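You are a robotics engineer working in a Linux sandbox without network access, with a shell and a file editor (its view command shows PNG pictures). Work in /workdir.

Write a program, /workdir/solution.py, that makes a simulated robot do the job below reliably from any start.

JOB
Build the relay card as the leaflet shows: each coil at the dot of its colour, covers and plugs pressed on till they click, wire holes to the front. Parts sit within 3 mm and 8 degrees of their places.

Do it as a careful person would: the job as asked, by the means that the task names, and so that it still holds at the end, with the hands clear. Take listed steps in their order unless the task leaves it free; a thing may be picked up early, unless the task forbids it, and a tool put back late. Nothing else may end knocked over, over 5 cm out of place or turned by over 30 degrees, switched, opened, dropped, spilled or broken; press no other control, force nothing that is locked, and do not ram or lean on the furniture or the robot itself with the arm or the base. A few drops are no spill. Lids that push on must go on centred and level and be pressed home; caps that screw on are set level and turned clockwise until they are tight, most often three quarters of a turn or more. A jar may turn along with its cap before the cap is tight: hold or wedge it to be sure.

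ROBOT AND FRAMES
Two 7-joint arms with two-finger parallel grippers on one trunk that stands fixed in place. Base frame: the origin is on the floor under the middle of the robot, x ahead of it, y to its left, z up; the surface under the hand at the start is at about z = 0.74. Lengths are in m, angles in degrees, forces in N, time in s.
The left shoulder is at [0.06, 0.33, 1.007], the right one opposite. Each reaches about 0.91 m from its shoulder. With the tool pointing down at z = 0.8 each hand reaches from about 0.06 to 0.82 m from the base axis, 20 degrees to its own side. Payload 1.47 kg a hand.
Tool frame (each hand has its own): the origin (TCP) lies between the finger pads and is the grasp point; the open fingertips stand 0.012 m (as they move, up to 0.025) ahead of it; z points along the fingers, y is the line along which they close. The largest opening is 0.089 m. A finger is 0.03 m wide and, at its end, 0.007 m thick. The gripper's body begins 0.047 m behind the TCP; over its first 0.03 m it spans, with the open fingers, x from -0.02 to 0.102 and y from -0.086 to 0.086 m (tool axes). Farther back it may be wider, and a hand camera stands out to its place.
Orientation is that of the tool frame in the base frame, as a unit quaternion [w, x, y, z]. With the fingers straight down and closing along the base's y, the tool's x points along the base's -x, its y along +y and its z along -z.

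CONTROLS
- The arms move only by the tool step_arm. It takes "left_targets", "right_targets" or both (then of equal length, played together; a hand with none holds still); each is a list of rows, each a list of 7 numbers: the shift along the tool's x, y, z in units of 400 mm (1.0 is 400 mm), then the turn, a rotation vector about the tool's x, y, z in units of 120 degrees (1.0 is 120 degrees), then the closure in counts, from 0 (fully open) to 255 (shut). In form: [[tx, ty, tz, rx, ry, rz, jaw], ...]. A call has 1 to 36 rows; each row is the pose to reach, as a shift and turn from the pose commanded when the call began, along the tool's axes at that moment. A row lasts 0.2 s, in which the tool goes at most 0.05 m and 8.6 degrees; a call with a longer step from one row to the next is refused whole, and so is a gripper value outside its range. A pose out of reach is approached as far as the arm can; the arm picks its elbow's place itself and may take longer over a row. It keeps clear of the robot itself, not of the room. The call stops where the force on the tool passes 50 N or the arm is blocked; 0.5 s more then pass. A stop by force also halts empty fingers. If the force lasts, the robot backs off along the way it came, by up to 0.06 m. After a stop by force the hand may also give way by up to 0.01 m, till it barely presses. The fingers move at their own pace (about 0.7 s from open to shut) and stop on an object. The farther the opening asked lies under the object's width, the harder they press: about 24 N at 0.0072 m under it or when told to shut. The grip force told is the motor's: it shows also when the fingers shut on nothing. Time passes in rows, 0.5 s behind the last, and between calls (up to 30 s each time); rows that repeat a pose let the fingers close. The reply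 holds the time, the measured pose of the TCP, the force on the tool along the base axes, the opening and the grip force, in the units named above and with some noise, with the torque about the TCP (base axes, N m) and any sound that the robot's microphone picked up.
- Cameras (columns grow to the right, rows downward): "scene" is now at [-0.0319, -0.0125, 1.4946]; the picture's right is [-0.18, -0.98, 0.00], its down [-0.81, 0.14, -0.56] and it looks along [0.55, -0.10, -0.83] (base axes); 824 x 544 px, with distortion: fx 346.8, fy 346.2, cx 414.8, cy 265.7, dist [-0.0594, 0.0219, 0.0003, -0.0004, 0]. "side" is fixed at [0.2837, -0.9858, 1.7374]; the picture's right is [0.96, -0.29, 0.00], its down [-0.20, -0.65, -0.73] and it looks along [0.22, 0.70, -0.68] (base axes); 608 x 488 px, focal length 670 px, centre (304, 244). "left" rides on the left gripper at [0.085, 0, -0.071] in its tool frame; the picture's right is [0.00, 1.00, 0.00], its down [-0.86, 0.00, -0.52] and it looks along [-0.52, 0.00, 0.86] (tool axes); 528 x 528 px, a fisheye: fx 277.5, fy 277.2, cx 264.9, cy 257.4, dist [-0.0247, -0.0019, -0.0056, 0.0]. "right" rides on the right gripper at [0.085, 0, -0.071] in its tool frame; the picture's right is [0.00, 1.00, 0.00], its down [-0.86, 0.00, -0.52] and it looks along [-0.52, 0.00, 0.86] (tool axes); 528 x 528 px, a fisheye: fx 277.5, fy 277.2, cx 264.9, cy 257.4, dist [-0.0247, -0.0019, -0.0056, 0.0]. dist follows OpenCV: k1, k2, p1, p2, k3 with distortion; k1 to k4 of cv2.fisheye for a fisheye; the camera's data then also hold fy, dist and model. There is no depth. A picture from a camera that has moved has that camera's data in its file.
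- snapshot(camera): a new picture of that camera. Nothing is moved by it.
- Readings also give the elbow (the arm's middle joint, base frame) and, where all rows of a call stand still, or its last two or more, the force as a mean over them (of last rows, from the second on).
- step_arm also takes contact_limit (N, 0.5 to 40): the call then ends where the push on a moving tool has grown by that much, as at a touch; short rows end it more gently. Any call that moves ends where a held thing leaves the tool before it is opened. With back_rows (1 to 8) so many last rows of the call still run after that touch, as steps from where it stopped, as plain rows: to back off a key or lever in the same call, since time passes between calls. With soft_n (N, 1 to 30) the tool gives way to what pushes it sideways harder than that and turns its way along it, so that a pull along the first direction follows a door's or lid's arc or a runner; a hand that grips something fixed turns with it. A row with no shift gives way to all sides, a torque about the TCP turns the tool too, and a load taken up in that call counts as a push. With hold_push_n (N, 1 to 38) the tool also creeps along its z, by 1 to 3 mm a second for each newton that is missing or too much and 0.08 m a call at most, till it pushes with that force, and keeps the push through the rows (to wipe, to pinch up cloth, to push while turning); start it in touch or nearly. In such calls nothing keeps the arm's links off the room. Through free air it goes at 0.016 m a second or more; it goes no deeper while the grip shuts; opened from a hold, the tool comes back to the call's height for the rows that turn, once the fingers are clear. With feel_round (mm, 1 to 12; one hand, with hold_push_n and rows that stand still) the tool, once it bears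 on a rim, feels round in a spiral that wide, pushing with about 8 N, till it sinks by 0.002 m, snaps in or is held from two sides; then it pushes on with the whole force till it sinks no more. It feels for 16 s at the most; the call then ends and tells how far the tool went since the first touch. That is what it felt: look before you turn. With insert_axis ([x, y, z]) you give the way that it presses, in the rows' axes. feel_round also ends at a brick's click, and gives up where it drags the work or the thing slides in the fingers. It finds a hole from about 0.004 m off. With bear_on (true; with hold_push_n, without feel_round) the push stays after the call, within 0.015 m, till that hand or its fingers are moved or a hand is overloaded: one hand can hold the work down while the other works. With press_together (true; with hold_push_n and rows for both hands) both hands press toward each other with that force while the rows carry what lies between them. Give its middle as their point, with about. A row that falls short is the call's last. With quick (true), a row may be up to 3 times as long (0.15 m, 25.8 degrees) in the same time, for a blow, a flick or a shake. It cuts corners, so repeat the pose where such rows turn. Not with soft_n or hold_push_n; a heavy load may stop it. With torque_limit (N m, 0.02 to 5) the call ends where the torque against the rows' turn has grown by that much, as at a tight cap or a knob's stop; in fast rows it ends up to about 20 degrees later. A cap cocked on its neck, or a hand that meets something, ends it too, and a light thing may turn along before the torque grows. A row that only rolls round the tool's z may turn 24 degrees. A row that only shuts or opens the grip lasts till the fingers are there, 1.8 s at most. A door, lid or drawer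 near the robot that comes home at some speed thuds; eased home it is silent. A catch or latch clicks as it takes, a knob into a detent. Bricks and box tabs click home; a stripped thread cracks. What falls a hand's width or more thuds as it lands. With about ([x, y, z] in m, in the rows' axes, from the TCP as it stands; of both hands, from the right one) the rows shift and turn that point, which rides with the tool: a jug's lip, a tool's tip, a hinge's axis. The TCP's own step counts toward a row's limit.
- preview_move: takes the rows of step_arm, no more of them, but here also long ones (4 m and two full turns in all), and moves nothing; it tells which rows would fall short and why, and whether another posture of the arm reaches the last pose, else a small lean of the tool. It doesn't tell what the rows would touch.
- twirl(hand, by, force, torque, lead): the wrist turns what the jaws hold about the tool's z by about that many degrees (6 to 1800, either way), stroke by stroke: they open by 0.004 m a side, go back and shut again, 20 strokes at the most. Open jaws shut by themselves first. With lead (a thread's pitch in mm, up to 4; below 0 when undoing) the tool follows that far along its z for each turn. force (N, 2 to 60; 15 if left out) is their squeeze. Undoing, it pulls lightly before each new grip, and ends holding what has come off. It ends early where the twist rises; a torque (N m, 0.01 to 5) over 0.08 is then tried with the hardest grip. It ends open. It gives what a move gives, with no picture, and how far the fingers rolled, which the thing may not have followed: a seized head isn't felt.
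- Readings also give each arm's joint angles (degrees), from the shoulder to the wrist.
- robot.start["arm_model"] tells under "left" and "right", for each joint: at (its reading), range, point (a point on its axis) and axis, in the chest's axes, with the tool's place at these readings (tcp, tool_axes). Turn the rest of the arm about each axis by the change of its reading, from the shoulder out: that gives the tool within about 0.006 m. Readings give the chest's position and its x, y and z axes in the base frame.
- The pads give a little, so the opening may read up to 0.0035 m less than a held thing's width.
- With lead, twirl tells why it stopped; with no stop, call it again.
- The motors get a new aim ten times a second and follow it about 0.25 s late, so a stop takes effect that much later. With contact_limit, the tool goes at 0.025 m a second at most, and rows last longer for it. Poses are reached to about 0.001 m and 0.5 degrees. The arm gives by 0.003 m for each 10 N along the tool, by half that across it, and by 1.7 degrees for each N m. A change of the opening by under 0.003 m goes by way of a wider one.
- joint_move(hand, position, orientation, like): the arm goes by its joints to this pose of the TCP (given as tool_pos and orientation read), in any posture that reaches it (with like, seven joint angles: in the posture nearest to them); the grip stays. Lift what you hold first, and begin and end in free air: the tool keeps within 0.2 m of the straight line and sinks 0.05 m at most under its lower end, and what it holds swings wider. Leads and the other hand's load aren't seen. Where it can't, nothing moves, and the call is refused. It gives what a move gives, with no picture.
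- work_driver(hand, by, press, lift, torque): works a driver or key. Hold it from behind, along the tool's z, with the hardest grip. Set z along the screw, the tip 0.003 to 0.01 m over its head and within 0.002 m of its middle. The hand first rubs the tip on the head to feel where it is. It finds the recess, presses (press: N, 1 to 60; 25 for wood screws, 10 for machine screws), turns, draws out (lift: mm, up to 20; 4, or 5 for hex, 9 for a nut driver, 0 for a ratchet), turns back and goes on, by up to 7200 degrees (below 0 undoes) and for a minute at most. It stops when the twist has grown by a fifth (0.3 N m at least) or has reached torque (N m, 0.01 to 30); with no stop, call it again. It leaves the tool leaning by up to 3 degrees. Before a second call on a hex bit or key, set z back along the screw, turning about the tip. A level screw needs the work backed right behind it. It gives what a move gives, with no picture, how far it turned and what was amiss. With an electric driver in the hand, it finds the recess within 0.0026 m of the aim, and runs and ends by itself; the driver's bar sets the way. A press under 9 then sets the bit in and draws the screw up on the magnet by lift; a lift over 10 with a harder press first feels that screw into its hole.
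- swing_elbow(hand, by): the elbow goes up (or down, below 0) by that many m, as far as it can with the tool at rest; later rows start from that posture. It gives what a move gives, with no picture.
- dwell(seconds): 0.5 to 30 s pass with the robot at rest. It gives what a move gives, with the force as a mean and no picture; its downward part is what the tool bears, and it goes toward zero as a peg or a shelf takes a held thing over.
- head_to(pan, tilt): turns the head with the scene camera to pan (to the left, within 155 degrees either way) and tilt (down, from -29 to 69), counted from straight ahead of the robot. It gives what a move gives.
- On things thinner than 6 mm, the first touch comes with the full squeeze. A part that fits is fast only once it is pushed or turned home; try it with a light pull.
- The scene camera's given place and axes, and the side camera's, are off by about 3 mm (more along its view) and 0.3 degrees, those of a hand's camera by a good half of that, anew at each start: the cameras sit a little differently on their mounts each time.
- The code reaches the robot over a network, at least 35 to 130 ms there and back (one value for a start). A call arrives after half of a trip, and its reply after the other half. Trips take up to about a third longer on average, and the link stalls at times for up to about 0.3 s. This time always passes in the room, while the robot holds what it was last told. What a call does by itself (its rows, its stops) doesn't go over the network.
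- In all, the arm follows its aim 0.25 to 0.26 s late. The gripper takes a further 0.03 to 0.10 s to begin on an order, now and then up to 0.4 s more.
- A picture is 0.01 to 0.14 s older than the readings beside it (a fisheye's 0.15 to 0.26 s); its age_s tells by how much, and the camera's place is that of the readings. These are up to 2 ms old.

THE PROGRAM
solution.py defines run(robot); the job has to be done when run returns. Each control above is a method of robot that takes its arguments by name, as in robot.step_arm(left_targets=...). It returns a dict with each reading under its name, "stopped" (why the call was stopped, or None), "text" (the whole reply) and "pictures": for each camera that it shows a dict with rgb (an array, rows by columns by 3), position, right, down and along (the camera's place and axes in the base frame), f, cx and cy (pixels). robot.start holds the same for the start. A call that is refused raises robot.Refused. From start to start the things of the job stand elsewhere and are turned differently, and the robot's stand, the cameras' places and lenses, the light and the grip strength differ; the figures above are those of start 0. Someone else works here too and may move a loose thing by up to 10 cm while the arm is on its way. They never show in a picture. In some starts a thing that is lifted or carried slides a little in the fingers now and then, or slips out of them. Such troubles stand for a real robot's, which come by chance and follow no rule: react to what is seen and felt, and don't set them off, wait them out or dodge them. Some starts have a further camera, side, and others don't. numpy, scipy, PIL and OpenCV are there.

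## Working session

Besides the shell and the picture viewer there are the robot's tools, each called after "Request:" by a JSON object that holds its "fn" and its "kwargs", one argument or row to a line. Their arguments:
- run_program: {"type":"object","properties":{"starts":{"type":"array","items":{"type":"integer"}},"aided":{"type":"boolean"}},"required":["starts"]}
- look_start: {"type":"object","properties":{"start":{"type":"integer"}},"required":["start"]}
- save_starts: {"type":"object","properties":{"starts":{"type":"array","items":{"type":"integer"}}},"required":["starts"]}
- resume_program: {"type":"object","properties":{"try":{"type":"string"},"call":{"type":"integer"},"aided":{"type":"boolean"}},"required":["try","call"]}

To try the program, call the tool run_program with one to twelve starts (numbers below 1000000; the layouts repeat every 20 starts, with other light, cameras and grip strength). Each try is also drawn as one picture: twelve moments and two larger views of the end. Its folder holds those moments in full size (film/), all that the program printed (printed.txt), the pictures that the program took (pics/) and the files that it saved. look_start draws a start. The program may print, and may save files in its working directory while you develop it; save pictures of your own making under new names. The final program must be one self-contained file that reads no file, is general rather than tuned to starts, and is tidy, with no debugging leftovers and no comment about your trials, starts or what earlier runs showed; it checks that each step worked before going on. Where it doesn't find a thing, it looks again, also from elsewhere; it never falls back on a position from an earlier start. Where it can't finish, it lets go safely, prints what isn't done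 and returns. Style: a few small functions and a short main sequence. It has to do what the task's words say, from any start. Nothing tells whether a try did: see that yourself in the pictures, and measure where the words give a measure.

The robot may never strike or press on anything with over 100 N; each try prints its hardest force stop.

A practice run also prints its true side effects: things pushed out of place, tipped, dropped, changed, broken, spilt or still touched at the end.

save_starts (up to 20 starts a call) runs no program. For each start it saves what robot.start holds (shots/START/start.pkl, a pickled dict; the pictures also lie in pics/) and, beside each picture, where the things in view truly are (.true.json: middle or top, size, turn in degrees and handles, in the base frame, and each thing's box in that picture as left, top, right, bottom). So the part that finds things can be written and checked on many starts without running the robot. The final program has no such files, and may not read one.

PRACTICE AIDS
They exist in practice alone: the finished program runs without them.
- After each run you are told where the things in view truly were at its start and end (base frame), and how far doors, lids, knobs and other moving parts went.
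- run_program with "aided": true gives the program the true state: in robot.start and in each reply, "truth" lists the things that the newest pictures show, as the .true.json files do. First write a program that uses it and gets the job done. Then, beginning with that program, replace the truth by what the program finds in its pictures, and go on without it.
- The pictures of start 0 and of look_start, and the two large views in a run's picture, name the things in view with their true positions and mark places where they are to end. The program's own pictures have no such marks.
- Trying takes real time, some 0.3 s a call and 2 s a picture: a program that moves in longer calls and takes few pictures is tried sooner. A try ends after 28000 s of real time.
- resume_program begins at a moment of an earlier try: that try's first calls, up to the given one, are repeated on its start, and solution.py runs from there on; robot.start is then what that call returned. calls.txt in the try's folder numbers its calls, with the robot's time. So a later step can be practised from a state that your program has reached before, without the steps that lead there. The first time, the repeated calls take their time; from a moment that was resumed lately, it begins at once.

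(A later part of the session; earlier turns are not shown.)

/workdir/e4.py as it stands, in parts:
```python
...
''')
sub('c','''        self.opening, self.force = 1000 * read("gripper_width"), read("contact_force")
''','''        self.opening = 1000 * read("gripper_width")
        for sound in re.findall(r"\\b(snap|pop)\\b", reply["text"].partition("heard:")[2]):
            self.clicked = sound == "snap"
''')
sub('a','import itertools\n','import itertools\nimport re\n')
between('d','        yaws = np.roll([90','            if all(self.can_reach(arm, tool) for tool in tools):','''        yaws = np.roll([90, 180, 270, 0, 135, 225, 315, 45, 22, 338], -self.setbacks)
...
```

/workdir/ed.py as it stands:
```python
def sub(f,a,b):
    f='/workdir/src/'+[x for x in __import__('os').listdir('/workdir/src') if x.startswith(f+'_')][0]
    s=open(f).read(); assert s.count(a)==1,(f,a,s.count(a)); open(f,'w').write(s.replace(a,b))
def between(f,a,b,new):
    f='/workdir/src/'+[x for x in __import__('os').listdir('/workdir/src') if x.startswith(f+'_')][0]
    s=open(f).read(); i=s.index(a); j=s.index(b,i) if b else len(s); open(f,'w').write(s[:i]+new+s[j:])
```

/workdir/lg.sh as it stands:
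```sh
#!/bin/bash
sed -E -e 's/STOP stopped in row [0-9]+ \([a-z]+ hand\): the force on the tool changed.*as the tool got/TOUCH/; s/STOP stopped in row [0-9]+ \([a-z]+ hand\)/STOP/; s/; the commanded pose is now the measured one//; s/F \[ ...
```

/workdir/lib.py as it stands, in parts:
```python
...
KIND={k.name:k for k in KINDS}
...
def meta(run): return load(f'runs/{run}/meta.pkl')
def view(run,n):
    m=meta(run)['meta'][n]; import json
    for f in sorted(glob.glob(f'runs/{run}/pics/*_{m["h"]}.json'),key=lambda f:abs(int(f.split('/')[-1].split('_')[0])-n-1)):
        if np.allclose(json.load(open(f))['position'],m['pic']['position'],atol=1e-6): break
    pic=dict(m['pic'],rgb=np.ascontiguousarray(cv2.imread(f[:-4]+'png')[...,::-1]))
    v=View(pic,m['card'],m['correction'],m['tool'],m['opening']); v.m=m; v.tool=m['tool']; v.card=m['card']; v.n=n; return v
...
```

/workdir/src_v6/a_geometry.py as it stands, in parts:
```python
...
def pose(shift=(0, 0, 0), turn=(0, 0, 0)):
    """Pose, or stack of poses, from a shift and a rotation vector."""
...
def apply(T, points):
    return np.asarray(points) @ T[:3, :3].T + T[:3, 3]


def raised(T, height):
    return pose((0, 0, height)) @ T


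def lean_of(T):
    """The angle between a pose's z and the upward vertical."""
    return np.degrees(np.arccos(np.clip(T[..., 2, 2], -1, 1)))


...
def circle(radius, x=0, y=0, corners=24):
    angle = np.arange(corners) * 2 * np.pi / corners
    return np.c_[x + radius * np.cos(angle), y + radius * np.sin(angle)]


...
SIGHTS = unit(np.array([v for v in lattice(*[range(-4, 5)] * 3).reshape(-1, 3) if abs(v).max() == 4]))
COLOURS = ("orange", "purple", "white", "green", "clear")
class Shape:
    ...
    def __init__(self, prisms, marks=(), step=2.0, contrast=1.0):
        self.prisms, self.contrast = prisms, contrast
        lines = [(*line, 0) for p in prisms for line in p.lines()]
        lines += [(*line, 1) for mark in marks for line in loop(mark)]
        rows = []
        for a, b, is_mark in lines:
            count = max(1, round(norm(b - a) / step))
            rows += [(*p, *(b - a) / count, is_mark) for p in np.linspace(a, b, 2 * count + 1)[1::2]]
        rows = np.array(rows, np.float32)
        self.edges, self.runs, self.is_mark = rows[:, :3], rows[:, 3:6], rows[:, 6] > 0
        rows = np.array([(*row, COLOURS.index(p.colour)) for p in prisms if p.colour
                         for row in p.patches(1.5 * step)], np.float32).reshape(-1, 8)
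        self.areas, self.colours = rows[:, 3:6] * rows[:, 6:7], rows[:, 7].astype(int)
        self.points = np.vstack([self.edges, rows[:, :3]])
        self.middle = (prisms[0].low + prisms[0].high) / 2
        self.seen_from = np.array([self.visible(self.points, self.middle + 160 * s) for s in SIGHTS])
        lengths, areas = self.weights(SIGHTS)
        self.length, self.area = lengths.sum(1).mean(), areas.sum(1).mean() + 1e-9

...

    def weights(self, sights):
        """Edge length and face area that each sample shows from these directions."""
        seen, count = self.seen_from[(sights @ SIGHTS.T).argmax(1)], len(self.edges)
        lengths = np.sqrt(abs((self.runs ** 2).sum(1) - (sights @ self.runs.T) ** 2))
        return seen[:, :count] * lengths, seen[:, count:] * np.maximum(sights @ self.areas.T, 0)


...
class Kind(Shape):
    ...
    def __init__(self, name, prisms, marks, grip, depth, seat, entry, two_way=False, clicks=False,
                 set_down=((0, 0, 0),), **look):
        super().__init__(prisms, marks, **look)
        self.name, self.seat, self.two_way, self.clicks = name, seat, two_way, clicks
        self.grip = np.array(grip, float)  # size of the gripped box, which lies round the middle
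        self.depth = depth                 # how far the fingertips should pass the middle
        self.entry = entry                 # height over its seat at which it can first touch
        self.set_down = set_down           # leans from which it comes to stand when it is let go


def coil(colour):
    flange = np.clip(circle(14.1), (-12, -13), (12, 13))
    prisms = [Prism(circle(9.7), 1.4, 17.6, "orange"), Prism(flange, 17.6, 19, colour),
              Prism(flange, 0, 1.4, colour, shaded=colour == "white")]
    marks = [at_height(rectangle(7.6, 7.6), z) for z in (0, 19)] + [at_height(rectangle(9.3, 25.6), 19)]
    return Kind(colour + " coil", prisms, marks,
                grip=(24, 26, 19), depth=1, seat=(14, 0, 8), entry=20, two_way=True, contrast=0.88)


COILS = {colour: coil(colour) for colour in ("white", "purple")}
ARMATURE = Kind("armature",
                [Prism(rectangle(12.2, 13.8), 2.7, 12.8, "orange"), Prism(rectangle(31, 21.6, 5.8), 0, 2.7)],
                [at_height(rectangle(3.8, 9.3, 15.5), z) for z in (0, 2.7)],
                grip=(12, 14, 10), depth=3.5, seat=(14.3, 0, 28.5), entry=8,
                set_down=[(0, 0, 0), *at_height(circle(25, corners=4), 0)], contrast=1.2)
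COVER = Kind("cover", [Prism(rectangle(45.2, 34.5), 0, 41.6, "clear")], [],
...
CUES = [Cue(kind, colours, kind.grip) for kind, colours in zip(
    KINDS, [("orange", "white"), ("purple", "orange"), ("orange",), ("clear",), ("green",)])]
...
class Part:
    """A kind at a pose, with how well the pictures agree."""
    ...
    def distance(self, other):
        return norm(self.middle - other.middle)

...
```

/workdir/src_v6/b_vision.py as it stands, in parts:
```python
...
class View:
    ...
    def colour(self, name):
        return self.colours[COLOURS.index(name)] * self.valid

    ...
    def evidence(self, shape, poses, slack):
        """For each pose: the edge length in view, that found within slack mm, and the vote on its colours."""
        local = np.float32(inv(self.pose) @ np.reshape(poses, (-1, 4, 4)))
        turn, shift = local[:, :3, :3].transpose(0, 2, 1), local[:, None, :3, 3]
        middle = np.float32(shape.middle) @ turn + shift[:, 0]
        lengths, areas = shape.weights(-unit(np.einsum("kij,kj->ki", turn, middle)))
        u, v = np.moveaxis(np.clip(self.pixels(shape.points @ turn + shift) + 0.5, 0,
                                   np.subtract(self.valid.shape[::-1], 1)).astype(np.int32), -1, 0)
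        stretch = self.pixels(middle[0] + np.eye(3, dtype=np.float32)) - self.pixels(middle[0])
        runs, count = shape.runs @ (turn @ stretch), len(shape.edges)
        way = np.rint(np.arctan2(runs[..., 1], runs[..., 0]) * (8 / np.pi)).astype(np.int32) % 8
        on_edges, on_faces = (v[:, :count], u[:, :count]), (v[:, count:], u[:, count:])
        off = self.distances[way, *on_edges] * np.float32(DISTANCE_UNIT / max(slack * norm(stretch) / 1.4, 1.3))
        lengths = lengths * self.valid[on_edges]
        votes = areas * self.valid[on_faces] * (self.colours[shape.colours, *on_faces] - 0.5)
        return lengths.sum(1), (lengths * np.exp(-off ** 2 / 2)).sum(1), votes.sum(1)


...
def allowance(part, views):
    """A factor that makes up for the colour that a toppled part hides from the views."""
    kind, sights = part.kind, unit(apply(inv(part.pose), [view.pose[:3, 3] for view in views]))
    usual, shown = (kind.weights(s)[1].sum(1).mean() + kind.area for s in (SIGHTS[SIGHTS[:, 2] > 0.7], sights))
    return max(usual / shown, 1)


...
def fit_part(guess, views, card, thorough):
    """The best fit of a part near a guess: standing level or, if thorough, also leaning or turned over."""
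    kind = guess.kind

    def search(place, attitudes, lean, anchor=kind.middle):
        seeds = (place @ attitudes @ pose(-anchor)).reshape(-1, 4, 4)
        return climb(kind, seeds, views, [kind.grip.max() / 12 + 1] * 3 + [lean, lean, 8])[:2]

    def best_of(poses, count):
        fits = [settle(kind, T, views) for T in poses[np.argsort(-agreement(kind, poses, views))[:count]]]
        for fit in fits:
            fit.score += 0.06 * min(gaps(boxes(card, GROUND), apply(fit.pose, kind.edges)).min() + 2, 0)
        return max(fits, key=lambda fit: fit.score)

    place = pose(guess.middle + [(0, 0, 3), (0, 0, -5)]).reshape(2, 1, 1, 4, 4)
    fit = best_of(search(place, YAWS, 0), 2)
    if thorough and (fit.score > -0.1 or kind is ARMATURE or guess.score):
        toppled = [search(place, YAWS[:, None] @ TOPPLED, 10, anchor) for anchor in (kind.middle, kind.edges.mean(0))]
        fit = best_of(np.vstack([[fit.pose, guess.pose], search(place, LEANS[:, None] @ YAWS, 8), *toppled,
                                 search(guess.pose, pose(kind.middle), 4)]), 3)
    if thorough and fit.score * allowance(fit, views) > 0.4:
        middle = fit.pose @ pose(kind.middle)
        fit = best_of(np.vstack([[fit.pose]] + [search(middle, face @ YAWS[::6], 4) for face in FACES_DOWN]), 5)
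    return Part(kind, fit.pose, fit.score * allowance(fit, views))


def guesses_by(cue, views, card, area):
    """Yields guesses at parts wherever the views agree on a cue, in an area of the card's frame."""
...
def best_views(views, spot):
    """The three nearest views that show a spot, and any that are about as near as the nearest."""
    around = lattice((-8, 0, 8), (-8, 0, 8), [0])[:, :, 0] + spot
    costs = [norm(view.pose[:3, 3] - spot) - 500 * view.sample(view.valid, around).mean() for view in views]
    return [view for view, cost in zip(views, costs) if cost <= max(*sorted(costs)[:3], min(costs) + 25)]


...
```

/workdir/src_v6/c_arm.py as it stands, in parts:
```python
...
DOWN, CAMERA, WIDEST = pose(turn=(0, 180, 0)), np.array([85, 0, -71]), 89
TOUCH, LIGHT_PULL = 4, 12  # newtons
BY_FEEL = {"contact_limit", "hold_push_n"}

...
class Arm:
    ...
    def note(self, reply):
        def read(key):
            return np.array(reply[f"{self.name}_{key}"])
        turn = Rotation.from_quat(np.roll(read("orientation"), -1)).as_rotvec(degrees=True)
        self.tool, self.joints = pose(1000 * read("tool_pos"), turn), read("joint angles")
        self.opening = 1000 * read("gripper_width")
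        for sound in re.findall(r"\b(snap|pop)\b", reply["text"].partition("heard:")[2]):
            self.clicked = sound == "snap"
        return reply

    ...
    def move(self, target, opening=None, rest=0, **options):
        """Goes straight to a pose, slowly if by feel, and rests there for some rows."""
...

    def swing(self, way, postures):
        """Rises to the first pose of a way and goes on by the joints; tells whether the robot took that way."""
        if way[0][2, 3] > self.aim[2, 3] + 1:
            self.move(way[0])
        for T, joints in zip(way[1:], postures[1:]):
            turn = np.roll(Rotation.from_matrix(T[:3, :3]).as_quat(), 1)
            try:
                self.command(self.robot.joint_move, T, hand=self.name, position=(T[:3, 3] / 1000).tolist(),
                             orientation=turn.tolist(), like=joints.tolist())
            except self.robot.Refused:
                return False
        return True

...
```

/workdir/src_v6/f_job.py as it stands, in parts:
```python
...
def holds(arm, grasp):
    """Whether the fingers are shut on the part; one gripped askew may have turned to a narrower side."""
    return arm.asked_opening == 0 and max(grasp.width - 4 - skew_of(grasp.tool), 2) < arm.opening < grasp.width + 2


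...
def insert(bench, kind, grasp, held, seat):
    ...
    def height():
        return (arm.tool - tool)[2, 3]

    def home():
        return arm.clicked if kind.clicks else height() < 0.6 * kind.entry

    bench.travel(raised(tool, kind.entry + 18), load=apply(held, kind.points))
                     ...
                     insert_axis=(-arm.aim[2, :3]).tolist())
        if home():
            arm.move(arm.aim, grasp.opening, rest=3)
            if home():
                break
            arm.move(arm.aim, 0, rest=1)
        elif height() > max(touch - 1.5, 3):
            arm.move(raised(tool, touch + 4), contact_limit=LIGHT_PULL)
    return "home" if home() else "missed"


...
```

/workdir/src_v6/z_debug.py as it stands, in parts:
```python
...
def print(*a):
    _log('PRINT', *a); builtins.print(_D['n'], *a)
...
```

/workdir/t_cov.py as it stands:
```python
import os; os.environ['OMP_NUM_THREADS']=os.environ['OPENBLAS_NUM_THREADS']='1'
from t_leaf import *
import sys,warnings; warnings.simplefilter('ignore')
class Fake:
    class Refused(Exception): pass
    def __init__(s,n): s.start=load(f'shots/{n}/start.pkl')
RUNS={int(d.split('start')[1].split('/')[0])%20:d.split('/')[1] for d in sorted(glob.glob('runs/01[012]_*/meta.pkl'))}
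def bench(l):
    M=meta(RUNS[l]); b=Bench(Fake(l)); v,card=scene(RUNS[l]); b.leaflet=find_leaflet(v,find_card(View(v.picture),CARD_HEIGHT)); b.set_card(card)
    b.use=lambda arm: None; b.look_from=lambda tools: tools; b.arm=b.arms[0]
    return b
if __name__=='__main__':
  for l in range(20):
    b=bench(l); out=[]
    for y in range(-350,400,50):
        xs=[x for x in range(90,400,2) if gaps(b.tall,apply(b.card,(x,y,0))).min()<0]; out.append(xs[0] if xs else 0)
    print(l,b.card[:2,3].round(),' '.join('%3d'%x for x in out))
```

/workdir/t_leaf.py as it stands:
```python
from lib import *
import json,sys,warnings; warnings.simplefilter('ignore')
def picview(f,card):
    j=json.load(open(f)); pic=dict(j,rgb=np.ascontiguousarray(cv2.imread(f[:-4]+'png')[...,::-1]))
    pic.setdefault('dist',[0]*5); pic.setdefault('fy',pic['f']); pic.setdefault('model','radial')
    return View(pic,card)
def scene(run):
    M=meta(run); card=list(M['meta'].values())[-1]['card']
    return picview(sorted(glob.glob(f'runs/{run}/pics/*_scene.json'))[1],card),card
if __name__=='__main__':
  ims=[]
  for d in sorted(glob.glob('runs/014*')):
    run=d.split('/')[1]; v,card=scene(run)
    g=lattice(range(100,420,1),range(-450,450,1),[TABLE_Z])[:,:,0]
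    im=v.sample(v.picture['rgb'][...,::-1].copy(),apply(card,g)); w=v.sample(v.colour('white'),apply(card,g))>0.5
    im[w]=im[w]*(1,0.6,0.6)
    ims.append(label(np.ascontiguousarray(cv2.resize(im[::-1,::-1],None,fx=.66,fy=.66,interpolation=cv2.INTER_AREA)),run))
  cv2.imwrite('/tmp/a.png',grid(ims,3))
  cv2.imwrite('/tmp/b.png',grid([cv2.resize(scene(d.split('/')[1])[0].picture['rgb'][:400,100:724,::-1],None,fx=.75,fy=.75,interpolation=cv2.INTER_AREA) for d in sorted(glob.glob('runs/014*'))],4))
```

View /tmp/a.png

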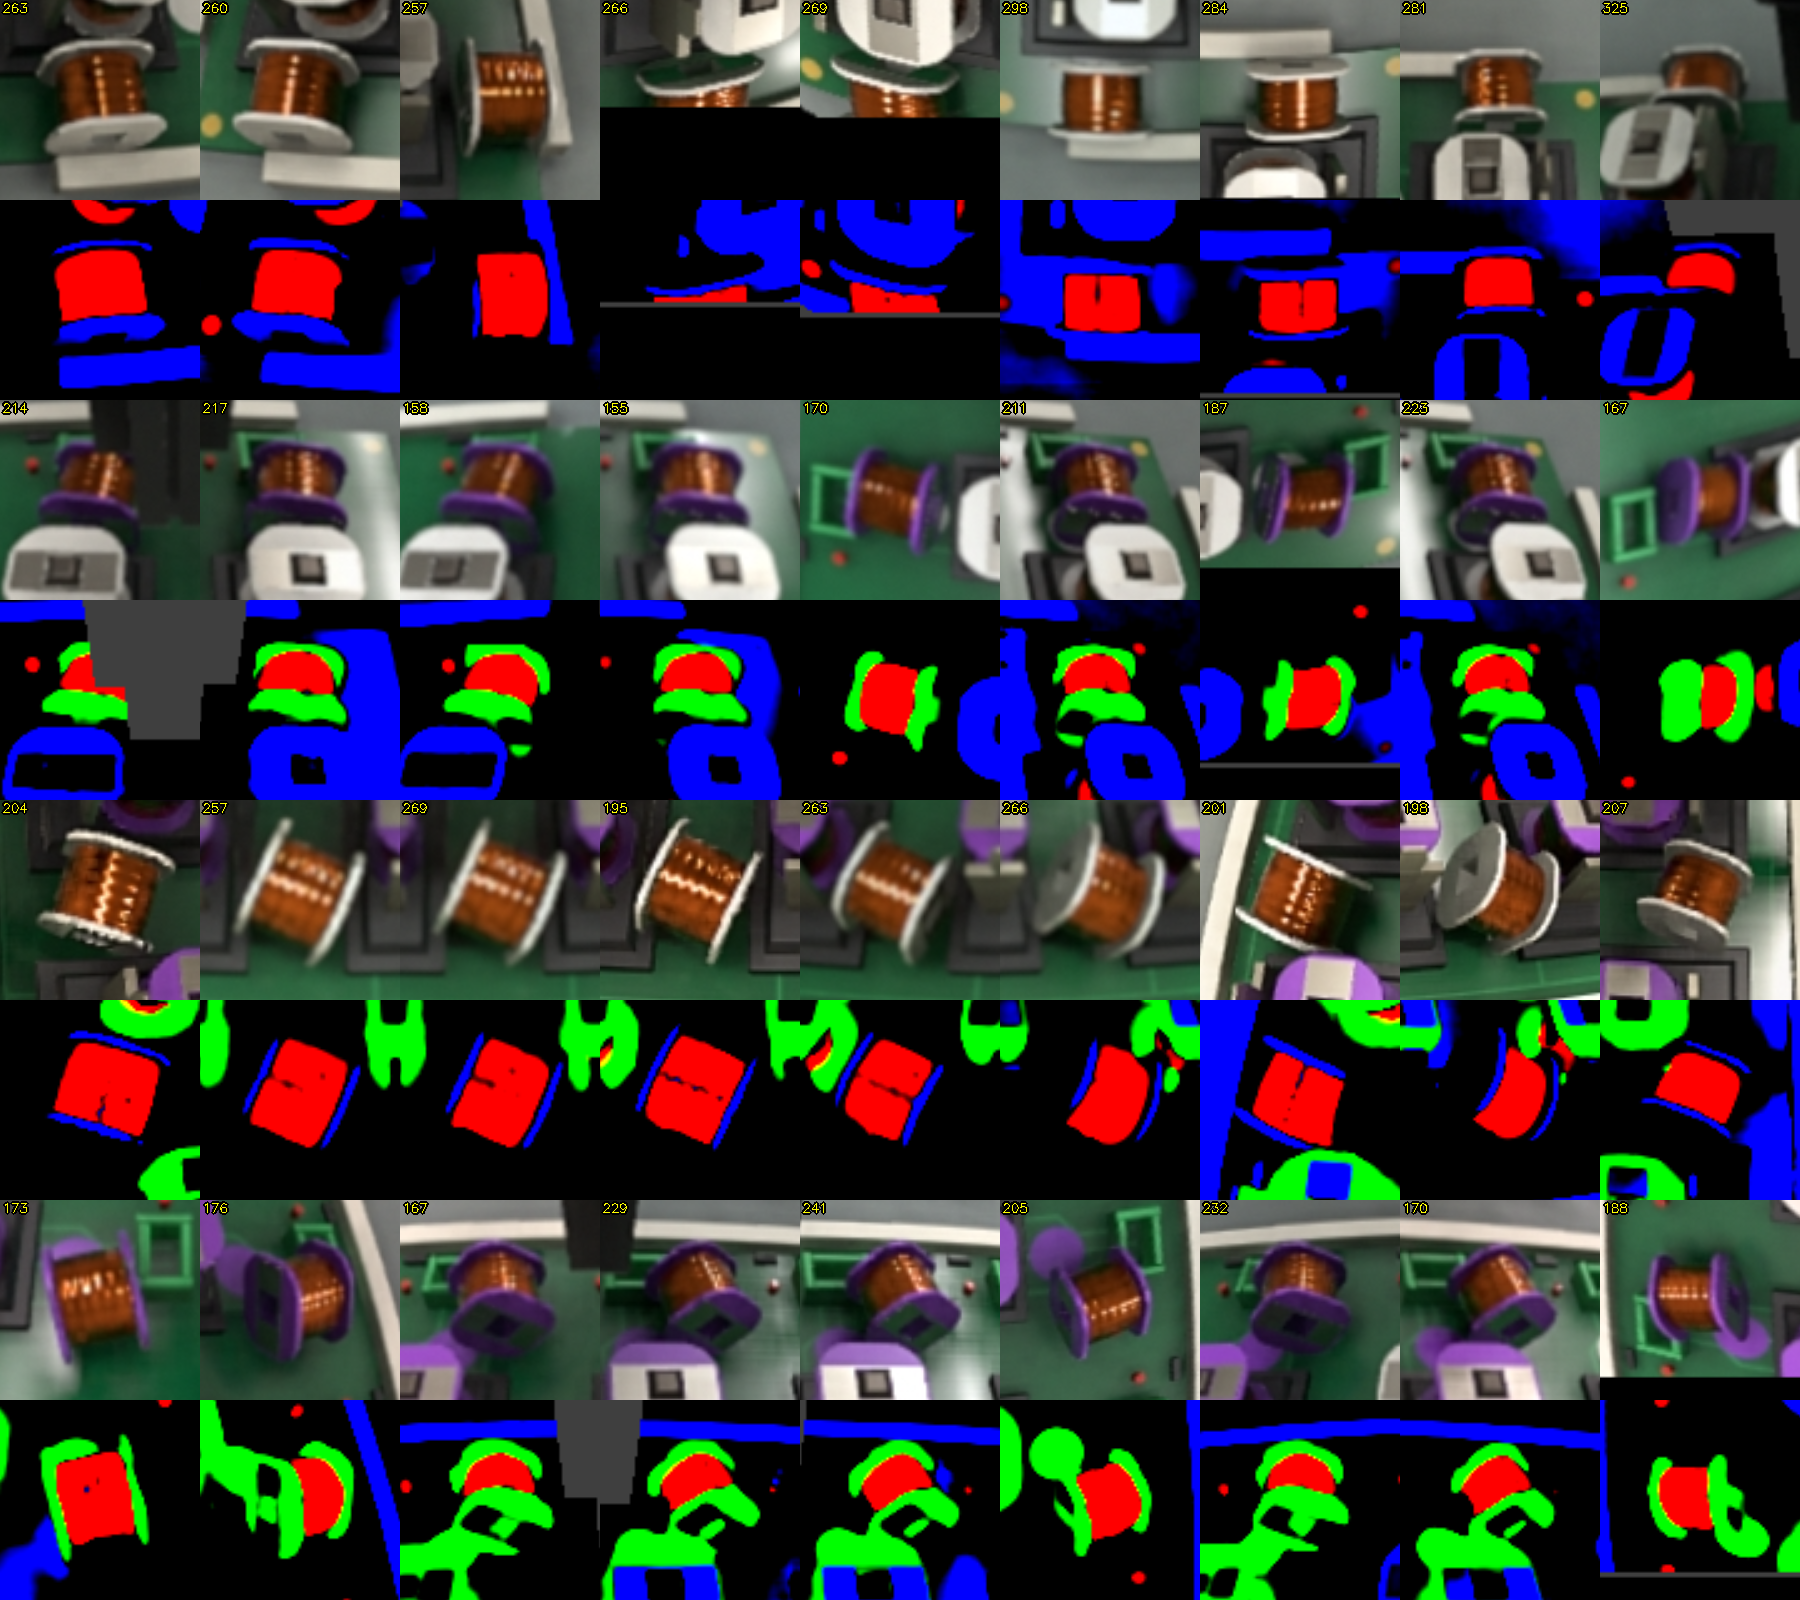

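```bash
cd /workdir && cat > e8.py <<'EOF'
from ed import *
sub('a','''        self.areas, self.colours = rows[:, 3:6] * rows[:, 6:7], rows[:, 7].astype(int)
''','''        self.normals, self.areas, self.colours = rows[:, 3:6], rows[:, 3:6] * rows[:, 6:7], rows[:, 7].astype(int)
        self.glossy = np.isin(np.take(COLOURS, self.colours), ("white", "purple"))
''')
sub('b','''        """For each pose: the edge length in view, that found within slack mm, and the vote on its colours."""
        local = np.float32(inv(self.pose) @ np.reshape(poses, (-1, 4, 4)))
''','''        """For each pose: the edge length in view, that found within slack mm, and the vote on its colours.

        Glossy faces that stand upright mirror the ground, so they hardly vote against a pose.
        """
        poses = np.reshape(poses, (-1, 4, 4))
        local = np.float32(inv(self.pose) @ poses)
''')
sub('b','''        votes = areas * self.valid[on_faces] * (self.colours[shape.colours, *on_faces] - 0.5)
''','''        mirroring = np.float32(0.45) * (shape.glossy & (np.float32(poses[:, 2, :3]) @ shape.normals.T < 0.5))
        votes = areas * self.valid[on_faces] * (np.maximum(self.colours[shape.colours, *on_faces], mirroring) - 0.5)
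''')
sub('c','''        for sound in re.findall(r"\\b(snap|pop)\\b", reply["text"].partition("heard:")[2]):
            self.clicked = sound == "snap"
        return reply
''','''        sounds = set(re.findall(r"\\b(snap|pop)\\b", reply["text"].partition("heard:")[2]))
        if sounds:
            self.clicked = "snap" in sounds if len(sounds) == 1 else UNCLEAR
        return reply
''')
sub('c','''        self.opening = 1000 * read("gripper_width")
''','''        self.opening, self.force = 1000 * read("gripper_width"), read("contact_force")
''')
sub('c','''TOUCH, LIGHT_PULL = 4, 12  # newtons
''','''TUG, TOUCH, LIGHT_PULL = 1.4, 4, 12  # newtons
UNCLEAR = None  # a catch was heard both to take and to let go
''')
sub('c','''    def swing(self, way, postures):''','''    def tug(self):
        """Tries with a light pull whether the held part has clicked home."""
        start = self.aim
        self.move(raised(start, 4), rest=6)
        self.clicked = self.force[2] < -TUG
        self.move(start, contact_limit=LIGHT_PULL)
        return self.clicked

    def swing(self, way, postures):''')
sub('f','''        return arm.clicked if kind.clicks else height() < 0.6 * kind.entry
''','''        if not kind.clicks:
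            return height() < 0.6 * kind.entry
        return arm.tug() if arm.clicked is UNCLEAR and holds(arm, grasp) else arm.clicked
''')
sub('f','''    return "home" if home() else "missed"''','''    return "home" if home() or (kind.clicks and arm.tug()) else "missed"''')
EOF
python e8.py; python t_coil.py | grep -v "^  "; ./lg.sh 014_start100 | grep -E " s \(" | grep -v cont | grep -c "F \["; ./lg.sh 014_start100 | grep -E " s \(" | grep -v cont | wc -l; grep -E " s \(" runs/014_start100/log.txt | grep -v cont | sed -n '20,50p' | cut -c1-110
```

```text
015_start123 90 [0.07 0.47 0.63] [  20.2  129.8   12.1  150.1   89.3 -120.4] all 0.56 allow 1.04
015_start132 90 [-0.57 -0.8   0.03] [-27.6  94.7  11.9  99.1  88.8 108.3] all 0.55 allow 1.03
015_start138 103 [-1.52 -0.16  0.78] [ 26.2  -7.9  17.5 158.9  -1.3 103.6] all 0.54 allow 1.06
015_start136 90 [0.8  0.32 0.68] [-32.2  43.7  13.5 -76.1  48.2 -89.5] all 0.75 allow 1.06
14
201
  58 104s r s (-188.8 -411.0 247.9|-89.9 -0.1 -0.1) F [-0.2  0.1  0.1] w0.0 g20  
  60 109s l s (19.6 15.3 123.8|90.2 0.1 0.2) F [ 0.  -0.1 -0. ] w0.0 g23  
  63 112s l s (-150.1 15.2 123.6|90.3 0.1 0.2) F [-0.1 -0.   0.1] w0.0 g22  
  66 115s l s (-150.7 154.9 124.4|90.2 0.0 0.2) F [-0.1  0.1  0.2] w0.0 g22  
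  69 119s l s (19.0 155.0 123.7|90.2 0.0 0.2) F [-0.1  0.2  0. ] w0.0 g23  
  72 122s l s (19.7 285.1 124.1|90.2 0.0 0.2) F [ 0.2 -0.1 -0.1] w0.0 g23  
  75 125s l s (-150.3 285.1 123.8|90.2 0.0 0.2) F [-0.  0. -0.] w0.0 g23  
  78 129s l s (-150.1 394.3 123.5|90.2 0.0 0.2) F [0.1 0.1 0. ] w0.0 g23  
  81 133s l s (19.2 394.9 123.8|90.2 0.0 0.2) F [ 0.1 -0.1  0. ] w0.0 g22  
  84 166s l s (59.9 277.8 80.3|90.2 -0.1 0.1) F [-0.2  0.2 -0.2] w0.0 g23  
  87 169s l s (-50.3 276.7 80.5|90.2 -0.1 0.1) F [-0.2 -0.   0. ] w0.0 g23  
  90 180s l s (5.1 272.2 80.3|153.2 -0.1 0.1) F [ 0.1 -0.3  0.2] w37.9 g0  
  95 186s l s (5.3 272.0 33.2|153.2 0.0 0.1) F [0.  0.2 0.2] w26.3 g28  
  97 189s l s (5.0 272.3 94.3|153.2 -0.1 0.1) F [-0.2  0.  -0.1] w26.3 g28  
  99 191s l s (14.8 89.6 81.7|179.9 -0.1 0.1) F [ 0.1  0.2 -0.2] w26.3 g28  
  101 196s l s (14.6 89.9 44.6|179.9 -0.1 0.1) F [-0.1  0.1  0.1] w37.6 g0  
  102 197s l s (14.5 89.9 44.6|179.9 -0.1 0.1) F [-0.2 -0.1 -0.2] w37.6 g0  
  103 198s l s (14.8 90.0 69.3|179.9 0.0 0.1) F [ 0.5 -0.9  0.2] w37.6 g0  
  104 199s l s (14.5 89.9 90.1|179.9 -0.1 0.1) F [ 0.2 -0.2  0.2] w37.6 g0  
  107 203s l s (68.8 94.8 81.0|90.2 -0.2 0.0) F [-0.1 -0.1  0.1] w0.0 g22  
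  110 206s l s (-40.9 94.4 81.2|90.2 -0.2 0.0) F [ 0.  -0.1  0.1] w0.0 g23  
  113 209s l s (-1.1 259.7 80.6|90.2 -0.2 0.0) F [ 0.   0.2 -0.1] w0.0 g23  
  116 212s l s (109.1 259.7 81.2|90.2 -0.2 0.0) F [ 0.2  0.1 -0.1] w0.0 g23  
  119 226s l s (54.5 254.8 77.4|179.9 0.0 -0.0) F [-0.   0.2 -0.2] w38.0 g0  
  124 232s l s (54.1 254.9 30.4|-179.5 -0.1 -0.1) F [-0.1  0.2  0.1] w26.2 g28  
  126 235s l s (54.7 255.6 90.9|-179.5 -0.1 -0.1) F [ 0.4  0.  -0.1] w26.2 g28  
  128 240s l s (14.0 29.5 79.4|-0.1 -0.1 0.2) F [-0.  -0.1 -0.2] w26.2 g28  
  130 244s l s (14.7 30.1 41.2|-0.1 -0.1 0.2) F [-0.2  0.1  0.1] w39.1 g0  
  131 245s l s (14.7 30.1 41.2|-0.1 -0.1 0.2) F [-0.1  0.1  0.1] w39.1 g0  
  132 246s l s (15.4 29.5 65.8|-0.1 -0.1 0.1) F [ 0.4 -0.1 -0.1] w39.1 g0  
  133 247s l s (14.0 29.6 88.4|-0.1 -0.1 0.2) F [0.1 0.  0.1] w39.1 g0  
```

```bash
cd /workdir && cat > e9.py <<'EOF'
from ed import *
sub('a','''    def weights(self, sights):''','''    def mirroring(self, poses):
        """Which face samples mirror the ground at these poses, and so may not show their own colour."""
        return self.glossy & (np.float32(poses[..., 2, :3]) @ self.normals.T < 0.5)

    def weights(self, sights):''')
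sub('b','''        """For each pose: the edge length in view, that found within slack mm, and the vote on its colours.

        Glossy faces that stand upright mirror the ground, so they hardly vote against a pose.
        """
''','''        """For each pose: the edge length in view, that found within slack mm, and the vote on its colours."""
''')
sub('b','''        mirroring = np.float32(0.45) * (shape.glossy & (np.float32(poses[:, 2, :3]) @ shape.normals.T < 0.5))
        votes = areas * self.valid[on_faces] * (np.maximum(self.colours[shape.colours, *on_faces], mirroring) - 0.5)
''','''        colours = np.maximum(self.colours[shape.colours, *on_faces], np.float32(0.45) * shape.mirroring(poses))
        votes = areas * self.valid[on_faces] * (colours - 0.5)
''')
sub('b','''    usual, shown = (kind.weights(s)[1].sum(1).mean() + kind.area for s in (SIGHTS[SIGHTS[:, 2] > 0.7], sights))
    return max(usual / shown, 1)
''','''    usual, shown = (kind.weights(s)[1].mean(0) for s in (SIGHTS[SIGHTS[:, 2] > 0.7], sights))
    return max((usual.sum() + kind.area) / (shown[~kind.mirroring(part.pose)].sum() + kind.area), 1)
''')
EOF
python e9.py; python t_coil.py | grep -v "^  " & (sed 's/if cnt\[key\]>.*continue/if "coil" not in k.name or cnt[key]>7: continue/' t_lie2.py > t_lie3.py; time python t_lie3.py 015_start123 015_start132 015_start138 015_start136 015_start121); wait; cat t_false.py t_upd.py
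```

```text
015_start123 108 8 white coil [ 20. 118.  13.] 77 g 1 MISS
015_start123 272 8 white coil [ 20. 120.  11.] 90 g 1 MISS
015_start123 373 8 white coil [ 20. 120.  11.] 90 g 1 MISS
015_start123 416 8 white coil [ 20. 120.  11.] 90 g 2 MISS
015_start123 511 8 white coil [ 20. 120.  11.] 90 g 2 MISS
015_start123 560 8 white coil [ 20. 120.  11.] 90 g 1 MISS
015_start123 655 8 white coil [ 20. 120.  11.] 90 g 1 MISS
015_start123 698 8 white coil [ 20. 120.  11.] 90 g 1 MISS
015_start123 90 [0.07 0.47 0.63] [  20.2  129.8   12.1  150.1   89.3 -120.4] all 0.56 allow 1.32
015_start132 90 [-0.57 -0.8   0.03] [-27.6  94.7  11.9  99.1  88.8 108.3] all 0.55 allow 1.50
015_start138 103 [-1.52 -0.16  0.78] [ 26.2  -7.9  17.5 158.9  -1.3 103.6] all 0.54 allow 1.31
015_start136 90 [0.8  0.32 0.68] [-32.2  43.7  13.5 -76.1  48.2 -89.5] all 0.75 allow 1.49
015_start132 161 8 purple coil [-18.  94.  12.] 90 g 1 0.88 e1.1 tilt0
015_start132 211 2 purple coil [-18.  94.  12.] 90 g 1 0.72 e1.2 tilt2
015_start132 262 8 purple coil [-18.  94.  12.] 90 g 1 0.88 e1.1 tilt0
015_start132 286 2 purple coil [-18.  94.  12.] 90 g 1 0.87 e0.3 tilt0
015_start132 311 8 purple coil [-18.  94.  12.] 90 g 1 0.85 e2.6 tilt0
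015_start132 361 2 purple coil [-18.  94.  12.] 90 g 1 1.04 e0.2 tilt0
015_start132 406 8 purple coil [-18.  94.  12.] 90 g 1 0.86 e1.3 tilt0
015_start138 207 8 white coil [31.  1. 14.] 103 g 1 MISS
015_start138 233 8 white coil [31.  1. 14.] 103 g 1 MISS
015_start138 263 2 white coil [31.  1. 14.] 103 g 1 MISS
015_start138 282 8 white coil [31.  1. 14.] 103 g 1 MISS
015_start138 308 8 white coil [31.  1. 14.] 103 g 1 MISS
015_start138 338 2 white coil [31.  1. 14.] 103 g 1 MISS
015_start138 357 8 white coil [31.  1. 14.] 103 g 1 MISS
015_start136 179 8 purple coil [-24.  46.  13.] 90 g 1 MISS
015_start136 229 2 purple coil [-24.  46.  13.] 90 g 3 MISS
015_start136 280 8 purple coil [-24.  46.  13.] 90 g 1 0.97 e1.1 tilt0
015_start136 304 2 purple coil [-24.  46.  13.] 90 g 1 1.03 e1.3 tilt1
015_start136 323 8 purple coil [-24.  46.  13.] 90 g 1 0.88 e1.0 tilt0
015_start136 373 2 purple coil [-24.  46.  13.] 90 g 1 1.06 e0.8 tilt0
015_start136 393 2 purple coil [-24.  46.  13.] 90 g 2 1.16 e1.6 tilt1
015_start136 428 2 purple coil [-135.   10.   10.] 90 g 2 1.39 e1.3 tilt0
015_start136 428 4 purple coil [-135.   10.   10.] 90 g 1 1.34 e1.1 tilt0
015_start136 457 2 purple coil [-135.   10.   10.] 90 g 2 1.34 e1.5 tilt0
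015_start136 457 4 purple coil [-135.   10.   10.] 90 g 1 1.20 e1.7 tilt0
015_start136 487 2 purple coil [-135.   10.   10.] 90 g 2 1.37 e1.3 tilt0
015_start136 487 4 purple coil [-135.   10.   10.] 90 g 1 1.28 e1.0 tilt0
015_start136 516 2 purple coil [-135.   10.   10.] 90 g 2 1.36 e1.8 tilt1
015_start136 571 2 purple coil [-116.   10.   10.] 90 g 2 1.17 e1.2 tilt0
015_start136 571 4 purple coil [-116.   10.   10.] 90 g 1 1.20 e1.2 tilt0
015_start121 138 8 purple coil [ 20. 152.  11.] 90 g 2 1.31 e0.9 tilt3
015_start121 237 2 purple coil [ 20. 152.  11.] 90 g 2 1.42 e1.0 tilt0
015_start121 237 4 purple coil [ 20. 152.  11.] 90 g 1 1.22 e0.7 tilt0
015_start121 264 2 purple coil [-154.   50.   10.] 90 g 2 MISS
015_start121 264 4 purple coil [-154.   50.   10.] 90 g 2 MISS
015_start121 293 2 purple coil [-154.   50.   10.] 90 g 2 MISS
015_start121 293 4 purple coil [-154.   50.   10.] 90 g 2 1.24 e0.5 tilt0
015_start121 322 2 purple coil [-154.   50.   10.] 90 g 2 1.33 e0.7 tilt0
015_start121 322 4 purple coil [-154.   50.   10.] 90 g 1 1.21 e0.6 tilt0
015_start121 351 2 purple coil [-154.   50.   10.] 90 g 2 1.36 e0.3 tilt0
015_start121 525 2 purple coil [-155.  111.   10.] 90 g 1 1.37 e1.3 tilt0
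015_start121 525 4 purple coil [-155.  111.   10.] 90 g 1 1.23 e1.0 tilt0
"""all candidate fits in surveys, with truth"""
import os; os.environ['OMP_NUM_THREADS']=os.environ['OPENBLAS_NUM_THREADS']='1'
import lib; from lib import *
import sys
cv2.setNumThreads(1); lib.FOUND=0.48
for run in sys.argv[1:]:
    E=[e for e in meta(run)['events'] if e[0]=='update' and len(e[1])>2][2:8]
    for e in E:
        V=[view(run,n) for n in e[1]]; card=V[0].card; seated=[Part(KIND[k],T) for k,T in V[-1].m['seated']]
        spots=[(k,s) for k in KINDS for s in find_spots(k,V,card,e[2])]; t0=time.time()
        new=find_parts(V,card,spots,seated,None); truth=list({(t['name'],tuple(t['centre'])):t for v in V for t in v.m['truth']}.values()); hit=[]; ok=[]
        for p in new:
            r=compare(p,truth)
            if not r: print(run,e[1][0],'FALSE',p.kind.name,eul(inv(card)@p.pose),round(p.score,2)); continue
            hit.append(r[0]); ok.append('%s%.2f'%(p.kind.name[:2],p.score))
            if norm(r[1])>3.5 or abs(r[3])>7 or (r[0]['tilt']<40 and abs(r[2])>8): print(run,e[1][0],'OFF',p.kind.name,eul(inv(card)@p.pose),round(p.score,2),r[1].round(1),round(r[2]),'tilt',r[0]['tilt'],'yaw',r[0]['yaw'])
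        for t in truth:
            c2=np.array(t['centre'])*1000; q=apply(inv(card),c2)
            if t not in hit and all(lo+12<u<hi-12 for u,(lo,hi) in zip(q,e[2])) and all(norm(c2-p.middle)>10 or not t['name'].endswith(p.kind.name) for p in seated+new): print(run,e[1][0],'MISS',t['name'],q.round(),t['tilt'])
        print(run,e[1][0],len(spots),'spots %.0fs'%(time.time()-t0),*ok,flush=True)
"""replays updates: t_upd.py close|survey RUN..."""
import os; os.environ['OMP_NUM_THREADS']=os.environ['OPENBLAS_NUM_THREADS']='1'
from lib import *
import sys,re
cv2.setNumThreads(1)
class R: start=load('shots/8/start.pkl'); Refused=Exception
mode=sys.argv[1]
for run in sys.argv[2:]:
    run,*only=run.split(':'); N=bad=0; t0=time.time(); lows=[]; errs=[]
    for l in open(f'runs/{run}/log.txt'):
        if not l.startswith('> update'): continue
        ns=list(map(int,re.findall(r'v(\d+)',l)))
        if (len(ns)>2)!=(mode=='survey') or only and str(ns[0]) not in only: continue
        V=[view(run,n) for n in ns]; m=V[-1].m; b=Bench(R); b.card=V[0].card; side=1 if m['h']=='left' else -1
        b.seats=[Part(k,np.eye(4)) for k in KINDS for _ in range(2 if 'coil' in k.name else 4)]
        b.seated=[Part(KIND[k],T) for k,T in m['seated']]; b.loose=[Part(KIND[k],T,0.7) for k,T in m['loose']]
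        if mode=='survey': area=[(-270,210),sorted((-20*side,440*side))]; b.loose=[]
        else:
            c=np.mean([apply(v.tool,CAMERA) for v in V],0)-80*unit(V[0].tool[:3,0]*(1,1,0)); x,y,_=apply(inv(b.card),c); area=[(x-55,x+55),(y-55,y+55)]
        old=list(b.loose)
        if mode=='survey': b.update(V,area); new=b.loose
        else:
            b.look_at=lambda *a:V; p=min(b.loose,key=lambda p:norm((p.middle-c)[:2]))
            try: b.measure(p)
            except Setback: pass
            new=[p for p in b.loose if p not in old]
        truth=list({(t['name'],tuple(t['centre'])):t for v in V for t in v.m['truth']}.values()); hit=[]
        for p in new:
            r=compare(p,truth); N+=1
            if not r: print(run,ns[0],'FALSE',p.kind.name,eul(inv(b.card)@p.pose),round(p.score,2)); continue
            hit.append(r[0]); lows.append((round(float(p.score),2),p.kind.name[:3])); errs.append(norm(r[1][:2]))
            if norm(r[1])>3.5 or abs(r[3])>7 or (r[0]['tilt']<40 and abs(r[2])>8): print(run,ns[0],'OFF',p.kind.name,eul(inv(b.card)@p.pose),round(p.score,2),r[1].round(1),round(r[2]),'tilt',r[0]['tilt'],'yaw',r[0]['yaw'])
        for t in truth:
            c2=np.array(t['centre'])*1000; q=apply(inv(b.card),c2)
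            if t not in hit and all(lo+12<u<hi-12 for u,(lo,hi) in zip(q,area)) and all(norm(c2-p.middle)>10 or not t['name'].endswith(p.kind.name) for p in b.seated+new): print(run,ns[0],'MISS',t['name'],q.round(),t['tilt'])
    print(run,N,'fits; lowest',sorted(lows)[:5],'xy err',np.percentile(errs,[50,90,100]).round(1),'t%.0f'%(time.time()-t0),flush=True)
real	5m16.656s
user	5m4.999s
sys	0m2.294s
```

```bash
cd /workdir && cat > t_coil2.py <<'EOF'
from t_cov import *
import lib; cv2.setNumThreads(1)
CASES=[('015_start123',108,'white coil',(20,118,13)),('015_start123',272,'white coil',(20,120,11)),('015_start123',373,'white coil',(20,120,11)),('015_start138',207,'white coil',(31,1,14)),('015_start138',263,'white coil',(31,1,14)),('015_start138',338,'white coil',(31,1,14)),('015_start136',179,'purple coil',(-24,46,13)),('015_start136',229,'purple coil',(-24,46,13)),('015_start121',264,'purple coil',(-154,50,10)),('015_start121',293,'purple coil',(-154,50,10))]
_s=lib.settle
def st(k,T,V):
    p=_s(k,T,V); log.append('%.2f/%d'%(p.score,lean_of(p.pose))); return p
lib.settle=st
for run,n,name,q in CASES:
    M=meta(run); e=[e for e in M['events'] if e[0]=='update' and e[1][0]==n][0]; V=[view(run,i) for i in e[1]]; card=V[0].card; k=KIND[name]; P=apply(card,q)
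    seated=[Part(KIND[k],T) for k,T in V[-1].m['seated']]
    G=[g for c in CUES if c.kind is k for g in guesses_by(c,V,card,[(u-30,u+30) for u in q[:2]]) if norm((g.middle-P)[:2])<22]
    for g in G:
        log=[]; BV=best_views(V,g.middle); f=fit_part(g,BV,card,True)
        print(run,n,'guess',(g.middle-P).round(),'fit',(f.middle-P).round(),'%.2f'%f.score,round(lean_of(f.pose)),'cuts',any(map(f.cuts_into,seated)),'near %.0f'%min([g.distance(s) for s in seated]+[99]),*log,flush=True)
EOF
time python t_coil2.py
```

```text
015_start123 108 guess [ 0.  8. -2.] fit [-0.  6. -4.] -0.18 0 cuts False near 99 -0.21/0 -0.18/0
015_start123 272 guess [0. 2. 4.] fit [ 4. -2.  2.] -0.12 0 cuts False near 33 -0.16/0 -0.11/0
015_start123 373 guess [-2.  4.  4.] fit [ 3.  6. -3.] -0.21 0 cuts False near 34 -0.20/0 -0.22/0
015_start138 207 guess [4. 4. 2.] fit [-1.  0.  1.] 0.52 102 cuts False near 33 -0.08/0 -0.12/6 0.38/76 0.37/101 0.37/101 0.39/76 0.39/76 0.38/102 0.39/102 0.38/76
015_start138 263 guess [0. 0. 6.] fit [-2.  1. -2.] -0.23 0 cuts False near 34 -0.22/0 -0.23/0
015_start138 338 guess [-2. -4.  2.] fit [-1. -0.  2.] 0.70 105 cuts False near 31 -0.07/0 -0.08/0 0.47/104 0.46/104 0.54/74 0.46/104 0.54/105 0.53/74 0.52/74 0.53/74
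015_start136 179 guess [ 2. -2.  2.] fit [ 2. -2. -2.] -0.17 0 cuts False near 39 -0.17/0 -0.17/8
015_start136 229 guess [-8.  0. -2.] fit [-5. -6. -3.] -0.16 0 cuts False near 49 -0.16/0 -0.16/0
015_start136 229 guess [14.  6. 12.] fit [13.  5. 14.] -0.28 0 cuts False near 33 -0.28/0 -0.28/0
015_start136 229 guess [  6. -18. -16.] fit [  5. -11. -18.] -0.87 0 cuts False near 38 -0.06/0 -0.12/0
015_start121 264 guess [-2. -0. -4.] fit [-5. -0. -8.] -0.11 0 cuts False near 99 0.06/0 0.06/0
015_start121 264 guess [22.  0. 24.] fit [10.  5. 15.] -0.43 0 cuts False near 99 -0.42/0 -0.45/0
015_start121 293 guess [-2. -0. -4.] fit [ 0. -1.  0.] 1.37 89 cuts False near 99 0.05/0 0.04/0 0.90/89 0.92/89 0.90/90 0.95/89 0.95/90 0.95/89 0.95/90 0.95/89
015_start121 293 guess [22.  0. 24.] fit [ 9. -6. 12.] -0.34 0 cuts False near 99 -0.33/0 -0.36/0
real	0m28.712s
user	0m24.151s
sys	0m0.326s
```

```bash
cd /workdir && cat > e10.py <<'EOF'
from ed import *
sub('a','''                 set_down=((0, 0, 0),), **look):''','''                 set_down=((0, 0, 0),), hopeless=-0.1, **look):''')
sub('a','''        self.set_down = set_down           # leans from which it comes to stand when it is let go
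''','''        self.set_down = set_down           # leans from which it comes to stand when it is let go
        self.hopeless = hopeless           # a standing fit so poor that no toppled part lies there either
''')
sub('a','''entry=20, two_way=True, contrast=0.88)''','''entry=20, two_way=True, hopeless=-0.35, contrast=0.88)''')
sub('a','''circle(25, corners=4), 0)], contrast=1.2)''','''circle(25, corners=4), 0)], hopeless=-np.inf, contrast=1.2)''')
sub('b','''(fit.score > -0.1 or kind is ARMATURE or guess.score)''','''(fit.score > kind.hopeless or guess.score)''')
EOF
python e10.py; python - <<'EOF'
s=open('/workdir/t_coil2.py').read()
s=s[:s.index("    for g in G:")]+'''    g=G[0]; BV=best_views(V,g.middle); o=[]
    for kk in (*COILS.values(),ARMATURE):
        log=[]; f=fit_part(Part(kk,pose(g.middle-kk.middle),0),BV,card,True); o.append('%s %.2f/%d e%.0f'%(kk.name[:2],f.score,lean_of(f.pose),norm(f.middle-P)))
    print(run,n,name,*o,sep=' | ',flush=True)
'''
open('/workdir/t_coil2.py','w').write(s)
EOF
time python t_coil2.py
```

```text
015_start123 | 108 | white coil | wh 0.83/76 e1 | pu -0.42/0 e4 | ar 0.48/15 e4
015_start123 | 272 | white coil | wh 0.84/90 e1 | pu -0.39/0 e12 | ar 0.67/0 e8
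015_start123 | 373 | white coil | wh 0.64/82 e2 | pu -0.55/0 e9 | ar 0.58/43 e5
015_start138 | 207 | white coil | wh 0.52/102 e1 | pu 0.48/76 e2 | ar 0.52/104 e6
015_start138 | 263 | white coil | wh 0.68/77 e2 | pu 0.60/77 e2 | ar 0.59/35 e10
015_start138 | 338 | white coil | wh 0.70/105 e3 | pu 0.61/105 e3 | ar 0.66/30 e8
015_start136 | 179 | purple coil | wh -0.43/0 e3 | pu 1.04/90 e1 | ar 0.42/82 e5
015_start136 | 229 | purple coil | wh 0.80/88 e1 | pu 1.42/87 e1 | ar 0.50/125 e9
015_start121 | 264 | purple coil | wh -0.59/0 e10 | pu 1.36/89 e1 | ar 0.04/62 e5
015_start121 | 293 | purple coil | wh -0.60/0 e8 | pu 1.37/89 e1 | ar 0.50/117 e6
real	1m0.601s
user	1m0.332s
sys	0m0.224s
```

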